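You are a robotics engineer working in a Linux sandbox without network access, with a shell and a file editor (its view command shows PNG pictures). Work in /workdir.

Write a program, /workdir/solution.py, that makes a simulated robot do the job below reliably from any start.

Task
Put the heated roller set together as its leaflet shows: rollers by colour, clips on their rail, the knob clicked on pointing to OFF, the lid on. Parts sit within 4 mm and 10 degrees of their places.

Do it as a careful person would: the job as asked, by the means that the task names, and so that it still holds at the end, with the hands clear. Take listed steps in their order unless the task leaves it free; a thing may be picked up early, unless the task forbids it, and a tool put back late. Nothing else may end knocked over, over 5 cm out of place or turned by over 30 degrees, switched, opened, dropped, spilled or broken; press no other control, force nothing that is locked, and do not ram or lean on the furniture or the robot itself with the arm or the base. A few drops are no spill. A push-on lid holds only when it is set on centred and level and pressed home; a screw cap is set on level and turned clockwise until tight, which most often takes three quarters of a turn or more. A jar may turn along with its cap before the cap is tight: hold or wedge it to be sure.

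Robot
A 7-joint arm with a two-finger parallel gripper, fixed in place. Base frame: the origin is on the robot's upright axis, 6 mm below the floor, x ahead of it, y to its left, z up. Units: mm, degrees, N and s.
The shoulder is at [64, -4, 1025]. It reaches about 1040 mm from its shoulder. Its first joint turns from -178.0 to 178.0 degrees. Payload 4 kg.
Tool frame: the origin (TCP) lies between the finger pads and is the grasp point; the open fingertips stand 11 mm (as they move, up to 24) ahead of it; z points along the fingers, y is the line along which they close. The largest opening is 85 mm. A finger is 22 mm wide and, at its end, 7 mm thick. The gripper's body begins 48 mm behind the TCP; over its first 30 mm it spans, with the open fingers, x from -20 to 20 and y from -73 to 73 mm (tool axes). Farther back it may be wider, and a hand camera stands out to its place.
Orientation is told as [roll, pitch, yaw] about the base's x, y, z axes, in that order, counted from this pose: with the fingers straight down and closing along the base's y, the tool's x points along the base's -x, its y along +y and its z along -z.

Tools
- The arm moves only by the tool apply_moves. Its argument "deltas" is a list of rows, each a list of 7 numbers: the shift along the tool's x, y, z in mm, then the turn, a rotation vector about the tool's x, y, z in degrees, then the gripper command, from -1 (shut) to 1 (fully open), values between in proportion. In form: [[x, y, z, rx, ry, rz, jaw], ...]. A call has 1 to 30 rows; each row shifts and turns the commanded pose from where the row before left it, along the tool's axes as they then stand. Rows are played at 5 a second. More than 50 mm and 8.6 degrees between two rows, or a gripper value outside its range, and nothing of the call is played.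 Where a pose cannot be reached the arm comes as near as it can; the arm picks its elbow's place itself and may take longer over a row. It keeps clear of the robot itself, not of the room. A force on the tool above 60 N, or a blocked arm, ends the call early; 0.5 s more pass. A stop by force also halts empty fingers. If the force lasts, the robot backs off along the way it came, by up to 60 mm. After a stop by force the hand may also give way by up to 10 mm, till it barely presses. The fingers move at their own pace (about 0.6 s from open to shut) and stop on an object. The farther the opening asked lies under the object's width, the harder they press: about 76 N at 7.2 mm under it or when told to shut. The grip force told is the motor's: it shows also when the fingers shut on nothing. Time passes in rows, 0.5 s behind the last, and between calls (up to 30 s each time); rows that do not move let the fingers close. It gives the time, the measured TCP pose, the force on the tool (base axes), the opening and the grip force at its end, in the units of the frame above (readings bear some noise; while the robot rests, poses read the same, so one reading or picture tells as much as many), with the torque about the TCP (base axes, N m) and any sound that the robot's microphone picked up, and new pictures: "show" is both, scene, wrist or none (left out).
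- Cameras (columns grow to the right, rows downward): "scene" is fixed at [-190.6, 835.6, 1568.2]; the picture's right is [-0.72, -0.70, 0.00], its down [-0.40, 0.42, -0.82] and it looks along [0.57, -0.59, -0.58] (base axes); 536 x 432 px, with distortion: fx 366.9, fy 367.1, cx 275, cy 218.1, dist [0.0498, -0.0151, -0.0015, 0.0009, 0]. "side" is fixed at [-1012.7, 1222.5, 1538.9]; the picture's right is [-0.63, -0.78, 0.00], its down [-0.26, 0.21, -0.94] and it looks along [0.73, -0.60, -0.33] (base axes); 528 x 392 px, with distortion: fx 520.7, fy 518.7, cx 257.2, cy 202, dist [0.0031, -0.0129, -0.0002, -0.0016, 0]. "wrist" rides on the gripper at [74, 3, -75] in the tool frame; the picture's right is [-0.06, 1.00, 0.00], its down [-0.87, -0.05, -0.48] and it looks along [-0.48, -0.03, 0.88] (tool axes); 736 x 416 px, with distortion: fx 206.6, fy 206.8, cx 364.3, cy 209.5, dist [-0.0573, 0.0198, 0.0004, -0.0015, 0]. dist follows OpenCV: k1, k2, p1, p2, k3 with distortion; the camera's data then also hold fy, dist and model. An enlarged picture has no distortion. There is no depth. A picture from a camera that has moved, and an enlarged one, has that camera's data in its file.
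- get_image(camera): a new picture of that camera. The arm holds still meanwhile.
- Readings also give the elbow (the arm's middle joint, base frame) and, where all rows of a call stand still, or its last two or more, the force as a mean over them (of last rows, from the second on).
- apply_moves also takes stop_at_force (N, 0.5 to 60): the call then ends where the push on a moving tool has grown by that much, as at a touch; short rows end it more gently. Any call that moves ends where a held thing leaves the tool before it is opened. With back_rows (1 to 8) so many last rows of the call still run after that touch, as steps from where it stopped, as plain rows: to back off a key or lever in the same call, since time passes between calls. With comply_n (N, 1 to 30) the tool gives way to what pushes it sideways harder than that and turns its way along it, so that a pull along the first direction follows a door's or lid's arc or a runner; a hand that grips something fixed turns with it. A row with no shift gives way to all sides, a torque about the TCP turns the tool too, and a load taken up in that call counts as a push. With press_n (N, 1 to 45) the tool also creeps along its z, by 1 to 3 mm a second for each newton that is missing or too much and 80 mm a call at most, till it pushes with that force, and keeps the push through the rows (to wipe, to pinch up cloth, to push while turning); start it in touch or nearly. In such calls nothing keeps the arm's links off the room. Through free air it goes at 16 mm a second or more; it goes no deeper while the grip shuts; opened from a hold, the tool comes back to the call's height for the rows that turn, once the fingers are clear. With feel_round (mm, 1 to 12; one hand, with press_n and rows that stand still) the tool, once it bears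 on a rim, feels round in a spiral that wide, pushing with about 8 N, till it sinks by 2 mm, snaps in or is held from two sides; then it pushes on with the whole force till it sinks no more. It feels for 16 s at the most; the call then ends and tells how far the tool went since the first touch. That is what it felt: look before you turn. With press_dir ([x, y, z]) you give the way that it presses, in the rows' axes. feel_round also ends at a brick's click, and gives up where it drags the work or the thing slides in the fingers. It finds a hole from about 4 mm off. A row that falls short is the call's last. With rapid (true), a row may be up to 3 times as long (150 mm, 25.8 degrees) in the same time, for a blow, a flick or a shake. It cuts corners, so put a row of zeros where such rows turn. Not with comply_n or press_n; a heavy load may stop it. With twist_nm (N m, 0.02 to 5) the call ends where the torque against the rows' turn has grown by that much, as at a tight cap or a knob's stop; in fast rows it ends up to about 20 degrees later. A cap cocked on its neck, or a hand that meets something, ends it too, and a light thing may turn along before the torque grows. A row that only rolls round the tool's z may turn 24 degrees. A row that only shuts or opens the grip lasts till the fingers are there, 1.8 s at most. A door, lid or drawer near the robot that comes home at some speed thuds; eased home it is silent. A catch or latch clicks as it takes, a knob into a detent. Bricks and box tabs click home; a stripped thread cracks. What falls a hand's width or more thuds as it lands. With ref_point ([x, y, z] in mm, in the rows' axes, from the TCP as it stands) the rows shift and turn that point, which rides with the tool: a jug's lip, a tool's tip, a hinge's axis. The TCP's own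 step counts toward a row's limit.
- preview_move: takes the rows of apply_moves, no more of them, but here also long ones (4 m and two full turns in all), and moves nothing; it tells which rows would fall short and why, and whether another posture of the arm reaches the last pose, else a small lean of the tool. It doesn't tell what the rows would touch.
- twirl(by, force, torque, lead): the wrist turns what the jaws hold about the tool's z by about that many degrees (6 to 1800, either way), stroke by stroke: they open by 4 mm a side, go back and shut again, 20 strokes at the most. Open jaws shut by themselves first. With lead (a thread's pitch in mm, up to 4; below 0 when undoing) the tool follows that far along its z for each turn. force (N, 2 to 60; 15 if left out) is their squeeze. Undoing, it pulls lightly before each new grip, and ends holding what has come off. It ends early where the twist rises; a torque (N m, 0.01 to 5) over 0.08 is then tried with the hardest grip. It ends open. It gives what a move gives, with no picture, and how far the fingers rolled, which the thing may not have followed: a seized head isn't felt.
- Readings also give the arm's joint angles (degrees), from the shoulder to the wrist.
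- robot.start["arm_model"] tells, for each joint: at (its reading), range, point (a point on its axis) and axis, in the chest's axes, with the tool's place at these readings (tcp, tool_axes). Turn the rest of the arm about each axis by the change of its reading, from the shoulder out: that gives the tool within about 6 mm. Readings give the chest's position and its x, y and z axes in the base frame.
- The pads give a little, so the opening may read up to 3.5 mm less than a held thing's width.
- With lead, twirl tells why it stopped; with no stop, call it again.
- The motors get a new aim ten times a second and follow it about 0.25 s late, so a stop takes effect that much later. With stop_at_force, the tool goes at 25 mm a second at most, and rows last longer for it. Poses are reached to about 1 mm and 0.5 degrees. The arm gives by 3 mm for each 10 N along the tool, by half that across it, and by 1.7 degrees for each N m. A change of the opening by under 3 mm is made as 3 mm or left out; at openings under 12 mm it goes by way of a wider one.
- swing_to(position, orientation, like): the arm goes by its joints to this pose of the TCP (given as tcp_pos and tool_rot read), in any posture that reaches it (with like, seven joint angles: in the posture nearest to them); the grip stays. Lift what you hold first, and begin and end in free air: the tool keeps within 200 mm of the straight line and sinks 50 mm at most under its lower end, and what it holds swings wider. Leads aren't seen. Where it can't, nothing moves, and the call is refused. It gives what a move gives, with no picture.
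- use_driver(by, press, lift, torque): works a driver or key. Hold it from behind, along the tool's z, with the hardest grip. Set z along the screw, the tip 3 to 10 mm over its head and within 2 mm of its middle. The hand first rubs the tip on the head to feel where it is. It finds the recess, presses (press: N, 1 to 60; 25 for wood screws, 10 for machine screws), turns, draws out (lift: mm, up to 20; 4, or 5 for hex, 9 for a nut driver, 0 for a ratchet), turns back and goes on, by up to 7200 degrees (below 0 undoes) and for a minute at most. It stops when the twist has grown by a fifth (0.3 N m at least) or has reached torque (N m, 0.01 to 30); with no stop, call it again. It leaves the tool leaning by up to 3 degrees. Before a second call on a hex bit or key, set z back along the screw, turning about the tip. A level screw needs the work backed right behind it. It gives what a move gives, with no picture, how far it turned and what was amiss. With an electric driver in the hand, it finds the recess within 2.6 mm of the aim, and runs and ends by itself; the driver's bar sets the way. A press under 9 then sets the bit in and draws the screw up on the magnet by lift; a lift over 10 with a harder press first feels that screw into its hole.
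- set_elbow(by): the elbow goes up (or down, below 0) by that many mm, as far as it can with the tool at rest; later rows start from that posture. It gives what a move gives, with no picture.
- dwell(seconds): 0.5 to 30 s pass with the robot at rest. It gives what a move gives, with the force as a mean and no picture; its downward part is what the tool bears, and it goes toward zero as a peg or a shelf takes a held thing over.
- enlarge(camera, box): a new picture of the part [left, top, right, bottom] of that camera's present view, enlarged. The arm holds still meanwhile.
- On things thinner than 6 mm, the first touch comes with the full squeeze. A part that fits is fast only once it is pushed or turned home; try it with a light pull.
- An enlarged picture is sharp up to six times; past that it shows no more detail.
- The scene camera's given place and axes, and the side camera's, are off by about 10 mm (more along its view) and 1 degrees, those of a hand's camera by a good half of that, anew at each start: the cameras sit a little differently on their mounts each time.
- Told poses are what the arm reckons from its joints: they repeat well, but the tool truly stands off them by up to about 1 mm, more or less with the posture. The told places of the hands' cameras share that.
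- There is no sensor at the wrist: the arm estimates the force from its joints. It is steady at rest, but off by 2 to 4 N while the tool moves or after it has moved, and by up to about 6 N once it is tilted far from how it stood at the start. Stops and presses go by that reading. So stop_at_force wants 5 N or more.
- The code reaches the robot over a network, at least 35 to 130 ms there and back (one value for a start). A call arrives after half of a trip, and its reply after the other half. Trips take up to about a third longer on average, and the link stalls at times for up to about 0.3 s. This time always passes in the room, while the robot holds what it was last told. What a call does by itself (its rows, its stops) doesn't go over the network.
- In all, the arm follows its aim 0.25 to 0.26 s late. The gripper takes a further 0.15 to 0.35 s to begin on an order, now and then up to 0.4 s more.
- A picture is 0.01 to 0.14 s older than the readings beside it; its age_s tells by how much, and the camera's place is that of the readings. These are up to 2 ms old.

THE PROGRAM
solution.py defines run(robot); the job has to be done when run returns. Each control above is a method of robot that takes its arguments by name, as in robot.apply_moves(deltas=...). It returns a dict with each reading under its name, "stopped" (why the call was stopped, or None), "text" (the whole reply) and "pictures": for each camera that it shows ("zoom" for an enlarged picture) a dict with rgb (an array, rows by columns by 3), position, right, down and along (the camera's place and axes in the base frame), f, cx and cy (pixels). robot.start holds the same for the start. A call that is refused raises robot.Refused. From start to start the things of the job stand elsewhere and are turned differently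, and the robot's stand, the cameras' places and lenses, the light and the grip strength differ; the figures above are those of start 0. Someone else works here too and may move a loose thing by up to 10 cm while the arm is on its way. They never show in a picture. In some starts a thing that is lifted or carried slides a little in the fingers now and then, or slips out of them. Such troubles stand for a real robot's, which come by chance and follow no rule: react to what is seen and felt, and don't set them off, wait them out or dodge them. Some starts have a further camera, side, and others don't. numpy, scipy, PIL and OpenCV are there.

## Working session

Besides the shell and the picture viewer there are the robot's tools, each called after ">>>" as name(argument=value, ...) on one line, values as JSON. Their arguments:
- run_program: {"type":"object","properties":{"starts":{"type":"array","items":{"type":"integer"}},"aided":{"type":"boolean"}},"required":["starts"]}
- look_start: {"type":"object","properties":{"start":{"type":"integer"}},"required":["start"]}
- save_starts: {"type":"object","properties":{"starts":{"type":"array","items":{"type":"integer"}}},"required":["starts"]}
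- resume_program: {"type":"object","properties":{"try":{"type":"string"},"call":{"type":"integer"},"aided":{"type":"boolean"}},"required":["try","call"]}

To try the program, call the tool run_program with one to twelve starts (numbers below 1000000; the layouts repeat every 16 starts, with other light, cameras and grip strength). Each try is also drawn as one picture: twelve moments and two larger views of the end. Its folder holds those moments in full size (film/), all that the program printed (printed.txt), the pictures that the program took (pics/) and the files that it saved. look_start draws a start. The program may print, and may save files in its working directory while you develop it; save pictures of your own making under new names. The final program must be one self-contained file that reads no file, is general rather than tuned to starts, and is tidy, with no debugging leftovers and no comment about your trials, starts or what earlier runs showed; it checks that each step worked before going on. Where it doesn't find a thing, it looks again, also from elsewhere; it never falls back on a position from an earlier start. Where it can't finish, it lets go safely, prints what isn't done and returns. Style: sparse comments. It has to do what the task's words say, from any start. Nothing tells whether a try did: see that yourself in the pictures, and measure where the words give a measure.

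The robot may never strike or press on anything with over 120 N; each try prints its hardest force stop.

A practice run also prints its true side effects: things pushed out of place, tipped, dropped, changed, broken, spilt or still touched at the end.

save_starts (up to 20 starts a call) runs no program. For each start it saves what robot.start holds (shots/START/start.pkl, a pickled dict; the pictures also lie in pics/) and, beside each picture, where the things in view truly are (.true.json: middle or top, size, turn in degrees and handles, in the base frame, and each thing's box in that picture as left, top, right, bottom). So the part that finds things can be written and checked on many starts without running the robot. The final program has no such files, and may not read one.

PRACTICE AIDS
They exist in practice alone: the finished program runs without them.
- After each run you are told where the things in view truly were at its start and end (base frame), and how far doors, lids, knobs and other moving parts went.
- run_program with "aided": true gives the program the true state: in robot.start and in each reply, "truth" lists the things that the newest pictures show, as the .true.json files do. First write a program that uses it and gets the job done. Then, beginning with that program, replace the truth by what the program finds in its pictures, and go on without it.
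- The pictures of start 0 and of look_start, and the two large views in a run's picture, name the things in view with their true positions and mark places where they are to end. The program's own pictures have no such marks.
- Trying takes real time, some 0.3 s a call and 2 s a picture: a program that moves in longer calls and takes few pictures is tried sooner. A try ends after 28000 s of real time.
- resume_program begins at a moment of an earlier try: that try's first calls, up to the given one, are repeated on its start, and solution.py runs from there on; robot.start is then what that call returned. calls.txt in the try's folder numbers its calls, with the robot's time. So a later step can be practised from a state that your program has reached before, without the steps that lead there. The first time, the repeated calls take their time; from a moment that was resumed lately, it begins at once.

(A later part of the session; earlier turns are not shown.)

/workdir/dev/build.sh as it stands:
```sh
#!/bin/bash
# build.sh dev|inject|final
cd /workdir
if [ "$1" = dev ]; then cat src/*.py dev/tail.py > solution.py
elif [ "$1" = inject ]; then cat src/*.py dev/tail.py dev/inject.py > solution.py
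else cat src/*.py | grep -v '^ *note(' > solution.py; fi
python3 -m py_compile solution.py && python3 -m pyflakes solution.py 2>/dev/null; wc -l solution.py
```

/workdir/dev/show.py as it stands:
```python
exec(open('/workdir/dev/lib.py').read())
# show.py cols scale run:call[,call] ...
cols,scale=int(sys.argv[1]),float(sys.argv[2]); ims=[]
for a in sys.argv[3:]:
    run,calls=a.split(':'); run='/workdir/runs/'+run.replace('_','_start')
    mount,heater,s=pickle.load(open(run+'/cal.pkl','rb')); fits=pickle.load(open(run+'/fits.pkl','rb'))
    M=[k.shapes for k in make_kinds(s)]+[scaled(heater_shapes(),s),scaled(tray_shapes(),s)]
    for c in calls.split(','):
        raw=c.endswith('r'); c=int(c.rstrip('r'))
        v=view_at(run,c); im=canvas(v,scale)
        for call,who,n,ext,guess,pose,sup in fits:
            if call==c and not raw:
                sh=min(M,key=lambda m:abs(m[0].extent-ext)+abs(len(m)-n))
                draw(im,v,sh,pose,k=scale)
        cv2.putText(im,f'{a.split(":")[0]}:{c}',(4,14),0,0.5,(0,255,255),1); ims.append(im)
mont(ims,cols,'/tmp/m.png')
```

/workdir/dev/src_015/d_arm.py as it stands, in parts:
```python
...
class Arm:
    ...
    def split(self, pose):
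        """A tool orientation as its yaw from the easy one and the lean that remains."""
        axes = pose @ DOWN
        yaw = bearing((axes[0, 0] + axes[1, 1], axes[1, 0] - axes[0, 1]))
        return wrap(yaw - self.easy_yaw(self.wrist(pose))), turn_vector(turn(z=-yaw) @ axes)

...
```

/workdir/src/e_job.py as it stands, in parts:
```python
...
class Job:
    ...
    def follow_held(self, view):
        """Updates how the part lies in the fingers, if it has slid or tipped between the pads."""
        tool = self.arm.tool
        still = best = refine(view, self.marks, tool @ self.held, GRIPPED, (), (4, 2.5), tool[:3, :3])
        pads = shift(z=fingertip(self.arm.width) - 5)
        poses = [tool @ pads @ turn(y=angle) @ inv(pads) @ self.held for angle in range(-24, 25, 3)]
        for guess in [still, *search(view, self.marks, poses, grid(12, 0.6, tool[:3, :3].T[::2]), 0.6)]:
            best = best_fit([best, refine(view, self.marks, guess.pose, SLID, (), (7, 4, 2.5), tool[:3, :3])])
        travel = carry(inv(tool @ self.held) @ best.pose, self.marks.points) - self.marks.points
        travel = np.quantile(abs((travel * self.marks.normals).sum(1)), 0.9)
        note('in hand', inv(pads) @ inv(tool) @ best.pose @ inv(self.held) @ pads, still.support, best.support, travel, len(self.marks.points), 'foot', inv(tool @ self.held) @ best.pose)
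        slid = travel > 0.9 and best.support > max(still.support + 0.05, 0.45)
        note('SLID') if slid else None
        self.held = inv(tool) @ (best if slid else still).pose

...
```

View /workdir/runs/016_start27/film.png

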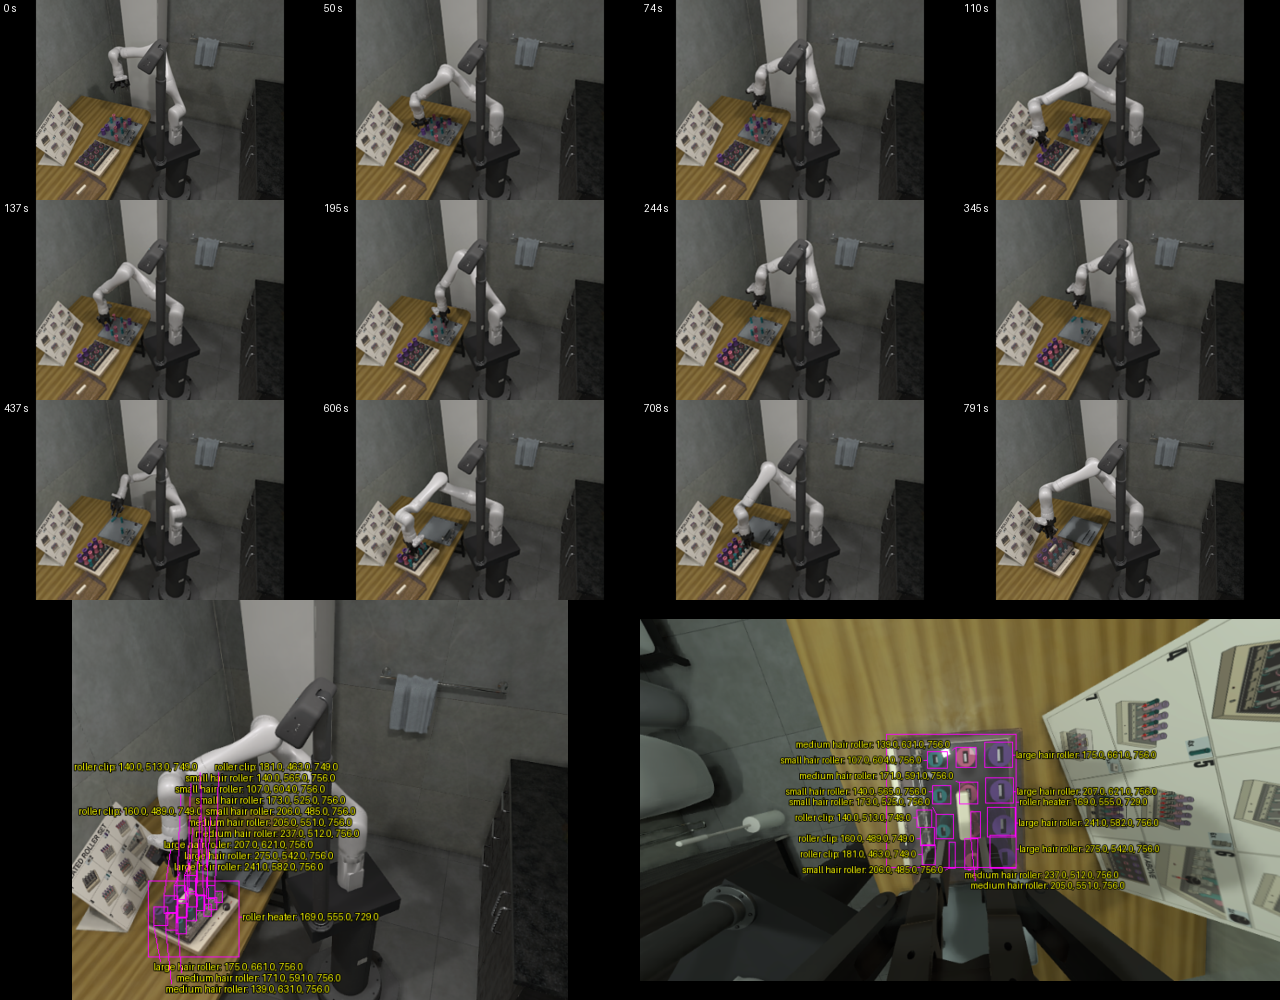

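```bash
cd /workdir && grep -E "^\[(3[6-9]|4[0-9]|5[0-9]|6[0-6])\]" runs/016_start27/notes.txt | cut -c1-150 | grep -v found; python3 dev/show.py 3 0.6 016_27:41,44,49,54,59,66
```

```text
[37] hover <0.4 0.4 -0.0 | 0.0 0.0 -0.0> 0.88
[37] grounded <0.4 0.4 0.0 | 0.0 0.0 -0.0> 0.86
[39] gripped <-0.1 -0.4 -0.1 | -0.2 -0.0 0.2> -0.10 31.60 [47.1, 46.0, 4.9, 98.4, -5.9, 36.0, -78.1]
[40] reference <0.1 0.5 0.0 | 0.0 -0.0 -0.0> 0.70
[44] in hand <-0.9 0.0 0.1 | -0.0 -0.9 -0.1> 0.64 0.70 1.09 183 foot <1.6 0.0 -0.1 | 0.0 -0.9 0.1>
[44] SLID
[44] heater <0.0 0.5 0.2 | -0.0 -0.0 -0.0> 0.86
[46] entered True <0.1 -0.1 39.4 | -0.1 -0.4 -0.1> [1.6, 1.0, 1.3]
[47]   ! apply_moves [208.0, 622.2, 829.4] [-0.2, 1.0, 1.6] 32.80 ["stopped in row 3: the force on the tool changed by as much as was asked; the comma
[47] inserted False gap 38.18 <-0.4 0.2 38.2 | -0.1 -0.3 0.0> [-0.2, 1.0, 1.6]
[49] in hand <0.2 0.0 -0.0 | -0.0 -1.4 -0.0> 0.65 0.69 0.59 183 foot <0.9 0.1 0.1 | 0.0 -1.4 0.0>
[49] heater <-0.0 0.2 0.1 | -0.0 -0.0 -0.0> 0.87
[51] entered True <-0.8 -0.1 38.4 | 0.2 -0.2 0.0> [-0.1, 0.4, -0.2]
[52]   ! apply_moves [207.5, 622.6, 828.8] [-1.0, 1.0, 0.8] 33.20 ["stopped in row 4: the force on the tool changed by as much as was asked; the comma
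[52] inserted False gap 37.49 <-1.3 0.3 37.5 | 0.2 0.0 0.0> [-1.0, 1.0, 0.8]
[54] in hand <0.8 -0.2 -0.5 | -0.0 -4.7 -0.1> 0.50 0.76 2.05 183 foot <2.9 -0.2 0.7 | 0.0 -4.7 0.1>
[54] SLID
[54] heater <-0.1 -0.2 -0.1 | 0.0 -0.0 0.0> 0.86
[56] entered True <-0.3 -0.9 38.5 | -0.4 0.1 0.1> [-1.5, 0.4, 2.3]
[57]   ! apply_moves [209.1, 621.5, 815.7] [-0.7, -0.3, -0.5] 33.20 ["stopped in row 7: the force on the tool changed by as much as was asked; the com
[57] inserted False gap 25.18 <-2.1 -0.7 25.2 | -0.2 0.6 -0.3> [-0.7, -0.3, -0.5]
[59] in hand <-0.2 0.0 -1.0 | 0.0 -2.7 -0.3> 0.45 0.84 1.84 183 foot <2.4 0.0 1.0 | 0.0 -2.7 0.3>
[59] SLID
[59] heater <0.2 0.1 -0.0 | -0.0 -0.0 0.0> 0.86
[61] entered True <0.4 0.5 39.0 | 0.4 -0.0 -0.1> [0.7, 1.9, 1.6]
[62] inserted True gap -0.46 <0.3 1.4 -0.5 | 0.4 -0.1 -0.2> [2.8, 1.2, 0.5]
[65] CHECK purple roller <-1.2 -0.9 0.1 | -0.3 0.6 -0.0> 0.77
```

View /tmp/m.png

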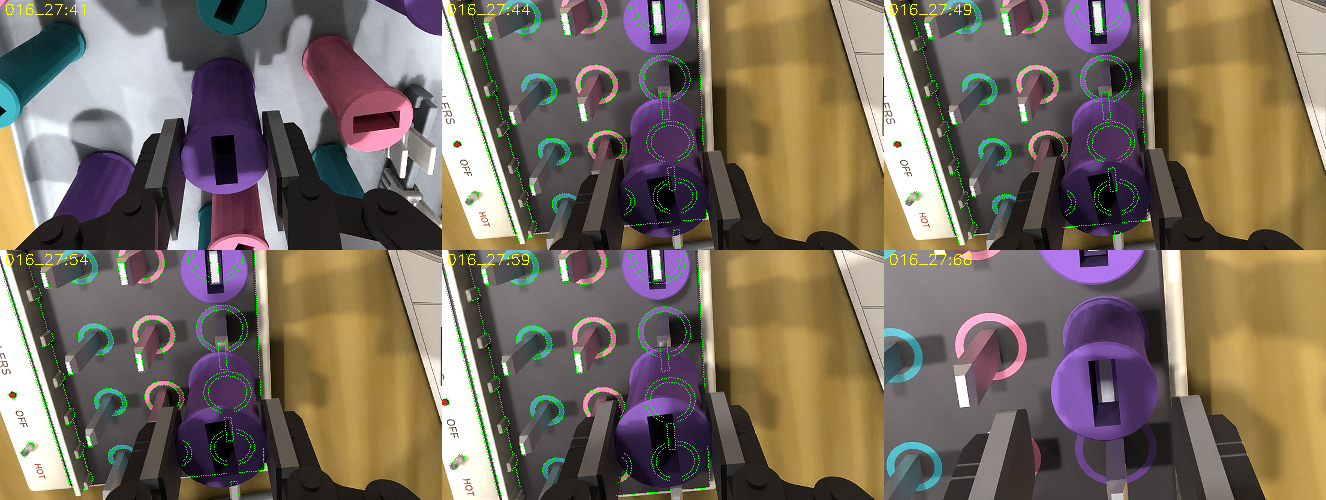

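```bash
cd /workdir && cat > dev/slides.py <<'E'
import re,glob,sys,numpy as np
def num(l): return [float(x) for x in re.findall(r'-?\d+\.?\d*',l.split(']',1)[1])]
n=f=0
for run in sorted(glob.glob('/workdir/runs/0*')):
    if int(run.split('/')[-1][:3])<int(sys.argv[1]): continue
    L=open(run+'/notes.txt').read().split('\n'); first=False
    for i,l in enumerate(L):
        if '] reference' in l: first=True
        if '] in hand' in l:
            v=num(l); nxt=[x for x in L[i:i+8] if 'inserted' in x]; ok=bool(nxt) and 'True' in nxt[0]
            name=[x for x in L[i:] if 'CHECK' in x]; name=name[0].split()[2] if name else '?'
            if first:
                n+=1; f+=not ok
                if (0.03<v[7]-v[6]<0.3 and v[8]>0.6) or not ok: print(run[-11:],l[:6],name,'still',v[6],'best',v[7],'travel',v[8],'pad',v[0],v[2],v[4],'foot',v[10:13],'SLID' if 'SLID' in L[i+1] else '','ok' if ok else 'JAM')
            first=False
print(n,f)
E
python3 dev/slides.py 12
```

```text
012_start10 [26] i purple still 0.6 best 0.85 travel 0.92 pad -1.4 1.2 -0.4 foot [1.0, 1.2, -1.4] SLID ok
012_start12 [42] i purple still 0.87 best 0.94 travel 0.98 pad -0.7 0.0 -0.8 foot [-1.1, 0.8, -0.1] SLID ok
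012_start13 [298]  clip still 0.85 best 0.93 travel 0.31 pad -1.1 1.2 1.2 foot [-0.0, 0.4, -1.2]  JAM
012_start14 [315]  knob still 0.92 best 0.95 travel 0.38 pad -0.2 0.7 -0.2 foot [0.2, 0.3, -0.7]  JAM
012_start15 [314]  clip still 0.75 best 0.78 travel 0.59 pad 1.7 -1.6 -0.3 foot [0.4, -1.5, 1.6]  JAM
012_start17 [42] i purple still 0.9 best 0.97 travel 0.79 pad -0.7 -0.4 -0.2 foot [-0.8, -0.2, 0.4]  ok
012_start18 [400]  ? still 0.93 best 0.94 travel 0.2 pad -0.5 0.4 -0.1 foot [0.2, 0.5, -0.4]  JAM
012_start19 [282]  clip still 0.63 best 0.8 travel 0.81 pad -0.4 0.2 -1.5 foot [-0.6, 1.3, -0.2]  ok
012_start19 [404]  knob still 0.94 best 0.94 travel 0.06 pad -0.1 0.0 0.0 foot [-0.0, 0.1, -0.0]  JAM
/012_start9 [47] i purple still 0.64 best 0.75 travel 0.64 pad -0.4 -0.1 -0.4 foot [-0.8, 0.3, 0.0]  ok
/012_start9 [274]  clip still 0.75 best 0.86 travel 0.61 pad -1.4 2.4 0.5 foot [-0.2, 1.1, -2.4]  ok
/012_start9 [340]  lid still 0.84 best 0.85 travel 0.15 pad 0.2 0.0 -0.1 foot [-0.0, -0.1, 0.1]  JAM
013_start17 [75] i purple still 0.85 best 0.9 travel 0.65 pad -0.6 -0.0 -0.4 foot [-0.8, -0.4, 0.0]  ok
013_start17 [267]  clip still 0.69 best 0.79 travel 0.67 pad 0.7 -0.6 -1.7 foot [0.7, 0.2, 0.6]  ok
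013_start17 [283]  clip still 0.8 best 0.86 travel 0.74 pad -2.2 3.4 0.8 foot [-0.4, 1.7, -3.4]  ok
014_start18 [123]  purple still 0.94 best 0.94 travel 0.31 pad 0.1 0.0 -0.0 foot [-0.2, 0.2, -0.0]  JAM
014_start18 [158]  purple still 0.9 best 0.9 travel 0.21 pad -0.0 0.0 -0.0 foot [-0.2, -0.1, -0.0]  JAM
014_start18 [192]  purple still 0.96 best 0.97 travel 0.24 pad -0.1 0.3 -0.0 foot [-0.0, 0.3, -0.3]  JAM
014_start18 [226]  purple still 0.92 best 0.92 travel 0.12 pad -0.2 -0.0 0.0 foot [0.1, 0.1, 0.0]  JAM
014_start18 [260]  purple still 0.89 best 0.89 travel 0.23 pad -0.3 -0.0 -0.0 foot [-0.3, 0.1, -0.1]  JAM
014_start18 [294]  purple still 0.94 best 0.95 travel 0.17 pad 0.1 -0.0 -0.1 foot [0.1, 0.2, 0.1]  JAM
014_start18 [328]  purple still 0.97 best 0.97 travel 0.24 pad 0.3 0.0 -0.0 foot [-0.1, -0.2, 0.2]  JAM
014_start18 [363]  purple still 0.96 best 0.96 travel 0.1 pad -0.1 0.0 -0.0 foot [0.1, -0.0, -0.0]  JAM
014_start18 [506]  pink still 0.98 best 0.99 travel 0.47 pad 0.2 -0.1 -0.0 foot [0.4, -0.3, 0.1]  JAM
014_start18 [540]  pink still 0.91 best 0.91 travel 0.18 pad -0.0 -0.2 0.1 foot [0.1, -0.0, 0.2]  JAM
014_start18 [574]  pink still 0.96 best 0.96 travel 0.37 pad 0.1 0.4 -0.0 foot [0.0, -0.1, -0.4]  JAM
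014_start18 [608]  pink still 0.96 best 0.97 travel 0.3 pad 0.6 -0.4 0.0 foot [-0.4, -0.5, 0.4]  JAM
014_start18 [643]  pink still 0.98 best 0.98 travel 0.42 pad -0.5 -0.0 0.0 foot [-0.3, 0.4, -0.2]  JAM
014_start18 [677]  pink still 0.98 best 0.98 travel 0.35 pad -0.2 -0.0 -0.0 foot [-0.3, -0.2, -0.1]  JAM
014_start18 [711]  pink still 0.91 best 0.93 travel 0.42 pad 0.0 0.3 -0.0 foot [0.0, -0.3, -0.3]  JAM
014_start18 [956]  clip still 0.66 best 0.93 travel 0.62 pad -1.4 0.7 0.3 foot [0.1, 1.2, -0.7]  ok
016_start27 [44] i purple still 0.64 best 0.7 travel 1.09 pad -0.9 0.1 -0.9 foot [1.6, 0.0, -0.1] SLID JAM
016_start27 [296]  clip still 0.38 best 0.87 travel 1.27 pad -1.5 4.2 0.3 foot [-0.2, 1.3, -4.2] SLID JAM
256 23
```

```bash
cd /workdir && sed -i 's/max(still.support + 0.05, 0.45)/max(still.support + 0.12, 0.45)/' src/e_job.py && dev/build.sh dev && cp -r src dev/src_017
```

```text
1483 solution.py
```

>>> run_program(starts=[20,21,23,24,25,26,28,29,34,35])

```text
start 20: the program ran to its end; ended at 710 s after 415 calls; force stops 0; side effects: none; picture: runs/017_start20/film.png
truly, at the start (base frame, mm): roller heater middle [399.0, 584.0, 769.0], turned -36.0 degrees; large hair roller middle [638.0, 487.0, 757.0], turned 96.0 degrees; large hair roller middle [646.0, 277.0, 757.0], turned 12.0 degrees; large hair roller middle [642.0, 369.0, 757.0], turned 9.0 degrees; large hair roller middle [582.0, 527.0, 757.0], turned -129.0 degrees; medium hair roller middle [518.0, 391.0, 757.0], turned 14.0 degrees; medium hair roller middle [717.0, 391.0, 757.0], turned 155.0 degrees; medium hair roller middle [592.0, 431.0, 757.0], turned -116.0 degrees; medium hair roller middle [622.0, 327.0, 757.0], turned 45.0 degrees; small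 hair roller middle [677.0, 415.0, 757.0], turned -111.0 degrees; small hair roller middle [572.0, 382.0, 757.0], turned 35.0 degrees; small hair roller middle [542.0, 471.0, 757.0], turned 27.0 degrees; small hair roller middle [684.0, 363.0, 757.0], turned 45.0 degrees; roller clip middle [448.0, 299.0, 747.0], turned 140.0 degrees; roller clip middle [489.0, 270.0, 747.0], turned -52.0 degrees; roller clip middle [524.0, 250.0, 747.0], turned 136.0 degrees
truly, at the end (base frame, mm): roller heater middle [399.0, 584.0, 769.0], turned -36.0 degrees; large hair roller middle [378.0, 696.0, 798.0], turned 144.0 degrees; large hair roller middle [467.0, 631.0, 798.0], turned 145.0 degrees; large hair roller middle [512.0, 598.0, 798.0], turned -36.0 degrees; large hair roller middle [423.0, 663.0, 798.0], turned -36.0 degrees; medium hair roller middle [348.0, 655.0, 798.0], turned -36.0 degrees; medium hair roller middle [481.0, 557.0, 798.0], turned 144.0 degrees; medium hair roller middle [393.0, 622.0, 798.0], turned -36.0 degrees; medium hair roller middle [437.0, 589.0, 798.0], turned 140.0 degrees; small hair roller middle [411.0, 555.0, 798.0], turned -37.0 degrees; small hair roller middle [322.0, 619.0, 798.0], turned 143.0 degrees; small hair roller middle [367.0, 587.0, 798.0], turned -39.0 degrees; small hair roller middle [456.0, 521.0, 798.0], turned 143.0 degrees; roller clip middle [355.0, 552.0, 790.0], turned 144.0 degrees; roller clip middle [408.0, 512.0, 790.0], turned -36.0 degrees; roller clip middle [436.0, 492.0, 790.0], turned 144.0 degrees
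The set is put together.

start 21: the program ran to its end; ended at 605 s after 353 calls; force stops 0; side effects: none; picture: runs/017_start21/film.png
truly, at the start (base frame, mm): roller heater middle [364.0, 442.0, 733.0], turned -24.0 degrees; large hair roller middle [582.0, 379.0, 721.0], turned 85.0 degrees; large hair roller middle [627.0, 227.0, 721.0], turned -24.0 degrees; large hair roller middle [616.0, 282.0, 721.0], turned 20.0 degrees; large hair roller middle [536.0, 402.0, 721.0], turned 26.0 degrees; medium hair roller middle [469.0, 283.0, 721.0], turned 110.0 degrees; medium hair roller middle [666.0, 318.0, 721.0], turned 46.0 degrees; medium hair roller middle [573.0, 329.0, 721.0], turned -138.0 degrees; medium hair roller middle [576.0, 255.0, 721.0], turned -72.0 degrees; small hair roller middle [640.0, 368.0, 721.0], turned 108.0 degrees; small hair roller middle [527.0, 278.0, 721.0], turned 135.0 degrees; small hair roller middle [500.0, 334.0, 721.0], turned 38.0 degrees; small hair roller middle [673.0, 267.0, 721.0], turned -16.0 degrees; roller clip middle [430.0, 192.0, 712.0], turned 139.0 degrees; roller clip middle [467.0, 181.0, 712.0], turned 161.0 degrees; roller clip middle [503.0, 154.0, 712.0], turned 153.0 degrees
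truly, at the end (base frame, mm): roller heater middle [364.0, 442.0, 733.0], turned -24.0 degrees; large hair roller middle [465.0, 477.0, 760.0], turned -24.0 degrees; large hair roller middle [323.0, 540.0, 760.0], turned 156.0 degrees; large hair roller middle [370.0, 519.0, 760.0], turned -23.0 degrees; large hair roller middle [417.0, 498.0, 760.0], turned -24.0 degrees; medium hair roller middle [444.0, 433.0, 760.0], turned 156.0 degrees; medium hair roller middle [397.0, 454.0, 760.0], turned 155.0 degrees; medium hair roller middle [304.0, 496.0, 760.0], turned 155.0 degrees; medium hair roller middle [350.0, 475.0, 760.0], turned -26.0 degrees; small hair roller middle [428.0, 396.0, 760.0], turned 156.0 degrees; small hair roller middle [334.0, 437.0, 760.0], turned 156.0 degrees; small hair roller middle [287.0, 459.0, 760.0], turned -24.0 degrees; small hair roller middle [381.0, 417.0, 760.0], turned -25.0 degrees; roller clip middle [386.0, 379.0, 752.0], turned 156.0 degrees; roller clip middle [416.0, 365.0, 752.0], turned 156.0 degrees; roller clip middle [357.0, 391.0, 752.0], turned 156.0 degrees
The set is put together.

start 23: the program ran to its end; ended at 626 s after 370 calls; force stops 0; side effects: none; picture: runs/017_start23/film.png
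truly, at the start (base frame, mm): roller heater middle [285.0, 492.0, 719.0], turned -51.0 degrees; large hair roller middle [508.0, 384.0, 707.0], turned 61.0 degrees; large hair roller middle [497.0, 212.0, 707.0], turned -180.0 degrees; large hair roller middle [510.0, 302.0, 707.0], turned 62.0 degrees; large hair roller middle [457.0, 429.0, 707.0], turned -34.0 degrees; medium hair roller middle [396.0, 322.0, 707.0], turned -141.0 degrees; medium hair roller middle [573.0, 303.0, 707.0], turned 12.0 degrees; medium hair roller middle [474.0, 335.0, 707.0], turned -83.0 degrees; medium hair roller middle [469.0, 266.0, 707.0], turned -115.0 degrees; small hair roller middle [528.0, 338.0, 707.0], turned -87.0 degrees; small hair roller middle [423.0, 266.0, 707.0], turned 153.0 degrees; small hair roller middle [429.0, 368.0, 707.0], turned 58.0 degrees; small hair roller middle [558.0, 236.0, 707.0], turned -71.0 degrees; roller clip middle [314.0, 227.0, 698.0], turned 143.0 degrees; roller clip middle [352.0, 215.0, 700.0], turned 138.0 degrees; roller clip middle [382.0, 189.0, 700.0], turned 138.0 degrees
truly, at the end (base frame, mm): roller heater middle [286.0, 492.0, 719.0], turned -50.0 degrees; large hair roller middle [292.0, 598.0, 746.0], turned -50.0 degrees; large hair roller middle [358.0, 519.0, 746.0], turned 133.0 degrees; large hair roller middle [324.0, 559.0, 746.0], turned -50.0 degrees; large hair roller middle [391.0, 480.0, 746.0], turned 130.0 degrees; medium hair roller middle [289.0, 528.0, 746.0], turned 129.0 degrees; medium hair roller middle [355.0, 449.0, 746.0], turned -50.0 degrees; medium hair roller middle [322.0, 489.0, 746.0], turned -50.0 degrees; medium hair roller middle [255.0, 568.0, 746.0], turned 130.0 degrees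; small hair roller middle [323.0, 423.0, 746.0], turned -50.0 degrees; small hair roller middle [291.0, 462.0, 746.0], turned 130.0 degrees; small hair roller middle [224.0, 542.0, 746.0], turned -50.0 degrees; small hair roller middle [258.0, 502.0, 746.0], turned -51.0 degrees; roller clip middle [300.0, 400.0, 738.0], turned 130.0 degrees; roller clip middle [279.0, 425.0, 738.0], turned 130.0 degrees; roller clip middle [257.0, 450.0, 738.0], turned 129.0 degrees
The set is put together.

start 24: the program ran to its end; ended at 671 s after 379 calls; force stops 0; side effects: none; picture: runs/017_start24/film.png
truly, at the start (base frame, mm): roller heater middle [144.0, 606.0, 759.0], turned -42.0 degrees; large hair roller middle [383.0, 495.0, 747.0], turned 138.0 degrees; large hair roller middle [391.0, 329.0, 747.0], turned -135.0 degrees; large hair roller middle [382.0, 396.0, 747.0], turned 162.0 degrees; large hair roller middle [320.0, 540.0, 747.0], turned 31.0 degrees; medium hair roller middle [246.0, 462.0, 747.0], turned 93.0 degrees; medium hair roller middle [479.0, 433.0, 747.0], turned -136.0 degrees; medium hair roller middle [353.0, 463.0, 747.0], turned -69.0 degrees; medium hair roller middle [326.0, 357.0, 747.0], turned 173.0 degrees; small hair roller middle [440.0, 450.0, 747.0], turned -8.0 degrees; small hair roller middle [314.0, 407.0, 747.0], turned 53.0 degrees; small hair roller middle [295.0, 498.0, 747.0], turned 136.0 degrees; small hair roller middle [437.0, 372.0, 747.0], turned -117.0 degrees; roller clip middle [203.0, 369.0, 737.0], turned 148.0 degrees; roller clip middle [208.0, 329.0, 737.0], turned 134.0 degrees; roller clip middle [248.0, 301.0, 737.0], turned 151.0 degrees
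truly, at the end (base frame, mm): roller heater middle [144.0, 606.0, 759.0], turned -42.0 degrees; large hair roller middle [215.0, 646.0, 788.0], turned 138.0 degrees; large hair roller middle [256.0, 608.0, 788.0], turned 137.0 degrees; large hair roller middle [135.0, 719.0, 788.0], turned 138.0 degrees; large hair roller middle [175.0, 682.0, 788.0], turned 138.0 degrees; medium hair roller middle [223.0, 572.0, 788.0], turned -42.0 degrees; medium hair roller middle [100.0, 681.0, 788.0], turned -42.0 degrees; medium hair roller middle [182.0, 608.0, 788.0], turned 138.0 degrees; medium hair roller middle [142.0, 644.0, 788.0], turned 138.0 degrees; small hair roller middle [153.0, 576.0, 788.0], turned -43.0 degrees; small hair roller middle [194.0, 539.0, 788.0], turned -42.0 degrees; small hair roller middle [113.0, 612.0, 788.0], turned 138.0 degrees; small hair roller middle [72.0, 649.0, 788.0], turned -42.0 degrees; roller clip middle [122.0, 558.0, 780.0], turned 138.0 degrees; roller clip middle [171.0, 513.0, 780.0], turned 138.0 degrees; roller clip middle [146.0, 536.0, 780.0], turned 138.0 degrees
The set is put together.

start 25: the program ran to its end; ended at 747 s after 440 calls; force stops 0; side effects: none; picture: runs/017_start25/film.png
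truly, at the start (base frame, mm): roller heater middle [220.0, 572.0, 785.0], turned -41.0 degrees; large hair roller middle [482.0, 506.0, 773.0], turned -117.0 degrees; large hair roller middle [513.0, 348.0, 773.0], turned 107.0 degrees; large hair roller middle [504.0, 431.0, 773.0], turned -62.0 degrees; large hair roller middle [430.0, 534.0, 773.0], turned 170.0 degrees; medium hair roller middle [364.0, 460.0, 773.0], turned -128.0 degrees; medium hair roller middle [606.0, 423.0, 773.0], turned 59.0 degrees; medium hair roller middle [445.0, 476.0, 773.0], turned 85.0 degrees; medium hair roller middle [472.0, 379.0, 773.0], turned -30.0 degrees; small hair roller middle [524.0, 476.0, 773.0], turned -103.0 degrees; small hair roller middle [433.0, 404.0, 773.0], turned 93.0 degrees; small hair roller middle [392.0, 497.0, 773.0], turned -149.0 degrees; small hair roller middle [538.0, 390.0, 773.0], turned -159.0 degrees; roller clip middle [300.0, 344.0, 763.0], turned 154.0 degrees; roller clip middle [350.0, 338.0, 763.0], turned 148.0 degrees; roller clip middle [383.0, 297.0, 765.0], turned 143.0 degrees
truly, at the end (base frame, mm): roller heater middle [220.0, 572.0, 785.0], turned -41.0 degrees; large hair roller middle [250.0, 650.0, 815.0], turned -41.0 degrees; large hair roller middle [334.0, 577.0, 815.0], turned 138.0 degrees; large hair roller middle [209.0, 687.0, 815.0], turned -41.0 degrees; large hair roller middle [292.0, 613.0, 815.0], turned 139.0 degrees; medium hair roller middle [216.0, 611.0, 815.0], turned 141.0 degrees; medium hair roller middle [300.0, 538.0, 815.0], turned 138.0 degrees; medium hair roller middle [259.0, 574.0, 815.0], turned 138.0 degrees; medium hair roller middle [174.0, 648.0, 815.0], turned -40.0 degrees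; small hair roller middle [272.0, 505.0, 815.0], turned -42.0 degrees; small hair roller middle [188.0, 579.0, 815.0], turned -41.0 degrees; small hair roller middle [146.0, 615.0, 815.0], turned 139.0 degrees; small hair roller middle [229.0, 541.0, 815.0], turned 138.0 degrees; roller clip middle [249.0, 477.0, 807.0], turned 139.0 degrees; roller clip middle [147.0, 566.0, 807.0], turned 139.0 degrees; roller clip middle [172.0, 544.0, 807.0], turned 139.0 degrees
The set is put together.

start 26: the program ran to its end; ended at 594 s after 345 calls; force stops 0; side effects: none; picture: runs/017_start26/film.png
truly, at the start (base frame, mm): roller heater middle [327.0, 559.0, 710.0], turned -49.0 degrees; large hair roller middle [570.0, 444.0, 699.0], turned 81.0 degrees; large hair roller middle [517.0, 276.0, 699.0], turned -139.0 degrees; large hair roller middle [526.0, 353.0, 699.0], turned -12.0 degrees; large hair roller middle [507.0, 489.0, 699.0], turned 6.0 degrees; medium hair roller middle [437.0, 423.0, 699.0], turned 115.0 degrees; medium hair roller middle [634.0, 364.0, 699.0], turned -98.0 degrees; medium hair roller middle [510.0, 416.0, 699.0], turned -36.0 degrees; medium hair roller middle [499.0, 317.0, 699.0], turned -42.0 degrees; small hair roller middle [602.0, 389.0, 699.0], turned 1.0 degrees; small hair roller middle [455.0, 359.0, 699.0], turned -24.0 degrees; small hair roller middle [487.0, 446.0, 699.0], turned 118.0 degrees; small hair roller middle [570.0, 308.0, 699.0], turned -3.0 degrees; roller clip middle [365.0, 360.0, 690.0], turned 129.0 degrees; roller clip middle [364.0, 315.0, 690.0], turned 123.0 degrees; roller clip middle [419.0, 294.0, 690.0], turned 136.0 degrees
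truly, at the end (base frame, mm): roller heater middle [327.0, 559.0, 710.0], turned -49.0 degrees; large hair roller middle [365.0, 625.0, 736.0], turned 131.0 degrees; large hair roller middle [398.0, 587.0, 736.0], turned 131.0 degrees; large hair roller middle [332.0, 663.0, 736.0], turned -49.0 degrees; large hair roller middle [431.0, 549.0, 736.0], turned -50.0 degrees; medium hair roller middle [362.0, 556.0, 736.0], turned 130.0 degrees; medium hair roller middle [395.0, 519.0, 736.0], turned -50.0 degrees; medium hair roller middle [329.0, 595.0, 736.0], turned -50.0 degrees; medium hair roller middle [297.0, 633.0, 736.0], turned -49.0 degrees; small hair roller middle [365.0, 493.0, 736.0], turned -49.0 degrees; small hair roller middle [267.0, 607.0, 736.0], turned -50.0 degrees; small hair roller middle [300.0, 569.0, 736.0], turned 131.0 degrees; small hair roller middle [333.0, 531.0, 736.0], turned -49.0 degrees; roller clip middle [302.0, 518.0, 729.0], turned 131.0 degrees; roller clip middle [342.0, 471.0, 729.0], turned 131.0 degrees; roller clip middle [322.0, 494.0, 729.0], turned 131.0 degrees
The set is put together.

start 28: the program ran to its end; ended at 627 s after 386 calls; force stops 0; side effects: none; picture: runs/017_start28/film.png
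truly, at the start (base frame, mm): roller heater middle [214.0, 638.0, 692.0], turned -18.0 degrees; large hair roller middle [458.0, 579.0, 681.0], turned -179.0 degrees; large hair roller middle [481.0, 392.0, 681.0], turned 31.0 degrees; large hair roller middle [452.0, 505.0, 681.0], turned 165.0 degrees; large hair roller middle [392.0, 602.0, 681.0], turned 71.0 degrees; medium hair roller middle [351.0, 519.0, 681.0], turned 21.0 degrees; medium hair roller middle [542.0, 531.0, 681.0], turned 106.0 degrees; medium hair roller middle [424.0, 545.0, 681.0], turned -73.0 degrees; medium hair roller middle [426.0, 447.0, 681.0], turned -88.0 degrees; small hair roller middle [496.0, 527.0, 681.0], turned 152.0 degrees; small hair roller middle [404.0, 483.0, 681.0], turned -125.0 degrees; small hair roller middle [392.0, 562.0, 681.0], turned 41.0 degrees; small hair roller middle [502.0, 465.0, 681.0], turned 3.0 degrees; roller clip middle [297.0, 416.0, 672.0], turned 138.0 degrees; roller clip middle [339.0, 415.0, 672.0], turned 158.0 degrees; roller clip middle [378.0, 356.0, 672.0], turned 131.0 degrees
truly, at the end (base frame, mm): roller heater middle [217.0, 640.0, 692.0], turned -17.0 degrees; large hair roller middle [261.0, 700.0, 718.0], turned 163.0 degrees; large hair roller middle [215.0, 714.0, 718.0], turned 163.0 degrees; large hair roller middle [167.0, 728.0, 718.0], turned 164.0 degrees; large hair roller middle [309.0, 685.0, 718.0], turned -18.0 degrees; medium hair roller middle [248.0, 656.0, 718.0], turned -19.0 degrees; medium hair roller middle [154.0, 685.0, 718.0], turned 163.0 degrees; medium hair roller middle [295.0, 641.0, 718.0], turned -17.0 degrees; medium hair roller middle [201.0, 670.0, 718.0], turned 161.0 degrees;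 small hair roller middle [284.0, 605.0, 718.0], turned 163.0 degrees; small hair roller middle [190.0, 632.0, 718.0], turned 163.0 degrees; small hair roller middle [237.0, 619.0, 718.0], turned -18.0 degrees; small hair roller middle [142.0, 648.0, 718.0], turned -17.0 degrees; roller clip middle [218.0, 591.0, 711.0], turned 163.0 degrees; roller clip middle [247.0, 583.0, 711.0], turned 163.0 degrees; roller clip middle [276.0, 574.0, 711.0], turned 163.0 degrees
The set is put together.

start 29: the program ran to its end; ended at 660 s after 380 calls; force stops 0; side effects: none; picture: runs/017_start29/film.png
truly, at the start (base frame, mm): roller heater middle [121.0, 529.0, 716.0], turned -30.0 degrees; large hair roller middle [379.0, 482.0, 705.0], turned 43.0 degrees; large hair roller middle [446.0, 326.0, 705.0], turned -145.0 degrees; large hair roller middle [397.0, 412.0, 705.0], turned 18.0 degrees; large hair roller middle [314.0, 491.0, 705.0], turned 82.0 degrees; medium hair roller middle [265.0, 417.0, 705.0], turned 147.0 degrees; medium hair roller middle [467.0, 457.0, 705.0], turned 140.0 degrees; medium hair roller middle [351.0, 418.0, 705.0], turned 6.0 degrees; medium hair roller middle [384.0, 348.0, 705.0], turned 47.0 degrees; small hair roller middle [437.0, 486.0, 705.0], turned 62.0 degrees; small hair roller middle [336.0, 376.0, 705.0], turned 152.0 degrees; small hair roller middle [322.0, 447.0, 705.0], turned -116.0 degrees; small hair roller middle [464.0, 382.0, 705.0], turned 139.0 degrees; roller clip middle [248.0, 298.0, 695.0], turned 170.0 degrees; roller clip middle [288.0, 297.0, 697.0], turned 158.0 degrees; roller clip middle [339.0, 261.0, 695.0], turned 150.0 degrees
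truly, at the end (base frame, mm): roller heater middle [121.0, 529.0, 716.0], turned -30.0 degrees; large hair roller middle [136.0, 605.0, 744.0], turned -30.0 degrees; large hair roller middle [225.0, 553.0, 744.0], turned 149.0 degrees; large hair roller middle [92.0, 631.0, 744.0], turned -30.0 degrees; large hair roller middle [180.0, 579.0, 744.0], turned -31.0 degrees; medium hair roller middle [68.0, 589.0, 744.0], turned 148.0 degrees; medium hair roller middle [112.0, 563.0, 744.0], turned 149.0 degrees; medium hair roller middle [200.0, 512.0, 744.0], turned -30.0 degrees; medium hair roller middle [156.0, 537.0, 744.0], turned -31.0 degrees; small hair roller middle [135.0, 502.0, 744.0], turned -31.0 degrees; small hair roller middle [181.0, 476.0, 744.0], turned 150.0 degrees; small hair roller middle [91.0, 528.0, 744.0], turned 150.0 degrees; small hair roller middle [46.0, 555.0, 744.0], turned 149.0 degrees; roller clip middle [110.0, 479.0, 736.0], turned 150.0 degrees; roller clip middle [83.0, 495.0, 736.0], turned 149.0 degrees; roller clip middle [55.0, 512.0, 736.0], turned 148.0 degrees
The set is put together.

start 34: the program ran to its end; ended at 578 s after 345 calls; force stops 0; side effects: none; picture: runs/017_start34/film.png
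truly, at the start (base frame, mm): roller heater middle [279.0, 439.0, 698.0], turned -56.0 degrees; large hair roller middle [502.0, 332.0, 687.0], turned -78.0 degrees; large hair roller middle [454.0, 186.0, 687.0], turned -122.0 degrees; large hair roller middle [500.0, 238.0, 687.0], turned -58.0 degrees; large hair roller middle [467.0, 386.0, 687.0], turned 96.0 degrees; medium hair roller middle [369.0, 308.0, 687.0], turned 168.0 degrees; medium hair roller middle [563.0, 244.0, 687.0], turned -105.0 degrees; medium hair roller middle [474.0, 279.0, 687.0], turned -101.0 degrees; medium hair roller middle [445.0, 236.0, 687.0], turned -5.0 degrees; small hair roller middle [524.0, 274.0, 687.0], turned -142.0 degrees; small hair roller middle [411.0, 249.0, 687.0], turned 108.0 degrees; small hair roller middle [449.0, 349.0, 687.0], turned 9.0 degrees; small hair roller middle [543.0, 201.0, 687.0], turned -172.0 degrees; roller clip middle [307.0, 246.0, 677.0], turned 122.0 degrees; roller clip middle [334.0, 224.0, 679.0], turned 124.0 degrees; roller clip middle [351.0, 169.0, 677.0], turned 128.0 degrees
truly, at the end (base frame, mm): roller heater middle [279.0, 439.0, 698.0], turned -56.0 degrees; large hair roller middle [350.0, 457.0, 724.0], turned 124.0 degrees; large hair roller middle [379.0, 416.0, 724.0], turned 123.0 degrees; large hair roller middle [323.0, 498.0, 724.0], turned -55.0 degrees; large hair roller middle [295.0, 539.0, 724.0], turned 124.0 degrees; medium hair roller middle [341.0, 391.0, 724.0], turned 123.0 degrees; medium hair roller middle [285.0, 472.0, 724.0], turned 124.0 degrees; medium hair roller middle [257.0, 513.0, 724.0], turned 123.0 degrees; medium hair roller middle [313.0, 431.0, 724.0], turned 125.0 degrees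; small hair roller middle [280.0, 410.0, 724.0], turned 124.0 degrees; small hair roller middle [308.0, 369.0, 724.0], turned 125.0 degrees; small hair roller middle [225.0, 492.0, 724.0], turned -56.0 degrees; small hair roller middle [252.0, 451.0, 724.0], turned 124.0 degrees; roller clip middle [283.0, 350.0, 716.0], turned 124.0 degrees; roller clip middle [265.0, 377.0, 716.0], turned 124.0 degrees; roller clip middle [248.0, 401.0, 716.0], turned 124.0 degrees
The set is put together.

start 35: the program ran to its end; ended at 577 s after 344 calls; force stops 0; side effects: none; picture: runs/017_start35/film.png
truly, at the start (base frame, mm): roller heater middle [323.0, 463.0, 723.0], turned -42.0 degrees; large hair roller middle [579.0, 401.0, 712.0], turned -116.0 degrees; large hair roller middle [584.0, 241.0, 712.0], turned -137.0 degrees; large hair roller middle [576.0, 326.0, 712.0], turned 36.0 degrees; large hair roller middle [522.0, 425.0, 712.0], turned 80.0 degrees; medium hair roller middle [443.0, 360.0, 712.0], turned 173.0 degrees; medium hair roller middle [647.0, 293.0, 712.0], turned 160.0 degrees; medium hair roller middle [532.0, 335.0, 712.0], turned -40.0 degrees; medium hair roller middle [543.0, 278.0, 712.0], turned -125.0 degrees; small hair roller middle [621.0, 363.0, 712.0], turned 116.0 degrees; small hair roller middle [470.0, 309.0, 712.0], turned -8.0 degrees; small hair roller middle [508.0, 371.0, 712.0], turned 130.0 degrees; small hair roller middle [623.0, 263.0, 712.0], turned 137.0 degrees; roller clip middle [367.0, 273.0, 703.0], turned 150.0 degrees; roller clip middle [416.0, 228.0, 703.0], turned 125.0 degrees; roller clip middle [452.0, 194.0, 703.0], turned 134.0 degrees
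truly, at the end (base frame, mm): roller heater middle [323.0, 463.0, 723.0], turned -42.0 degrees; large hair roller middle [429.0, 464.0, 750.0], turned 138.0 degrees; large hair roller middle [353.0, 533.0, 750.0], turned 138.0 degrees; large hair roller middle [316.0, 568.0, 750.0], turned -42.0 degrees; large hair roller middle [391.0, 499.0, 750.0], turned -42.0 degrees; medium hair roller middle [359.0, 464.0, 750.0], turned 137.0 degrees; medium hair roller middle [397.0, 430.0, 750.0], turned 137.0 degrees; medium hair roller middle [321.0, 498.0, 750.0], turned -42.0 degrees; medium hair roller middle [283.0, 533.0, 750.0], turned 137.0 degrees; small hair roller middle [369.0, 400.0, 750.0], turned 137.0 degrees; small hair roller middle [332.0, 434.0, 750.0], turned 138.0 degrees; small hair roller middle [256.0, 502.0, 750.0], turned 138.0 degrees; small hair roller middle [294.0, 469.0, 750.0], turned 138.0 degrees; roller clip middle [348.0, 375.0, 743.0], turned 138.0 degrees; roller clip middle [302.0, 416.0, 743.0], turned 138.0 degrees; roller clip middle [324.0, 397.0, 743.0], turned 138.0 degrees
The set is put together.
```

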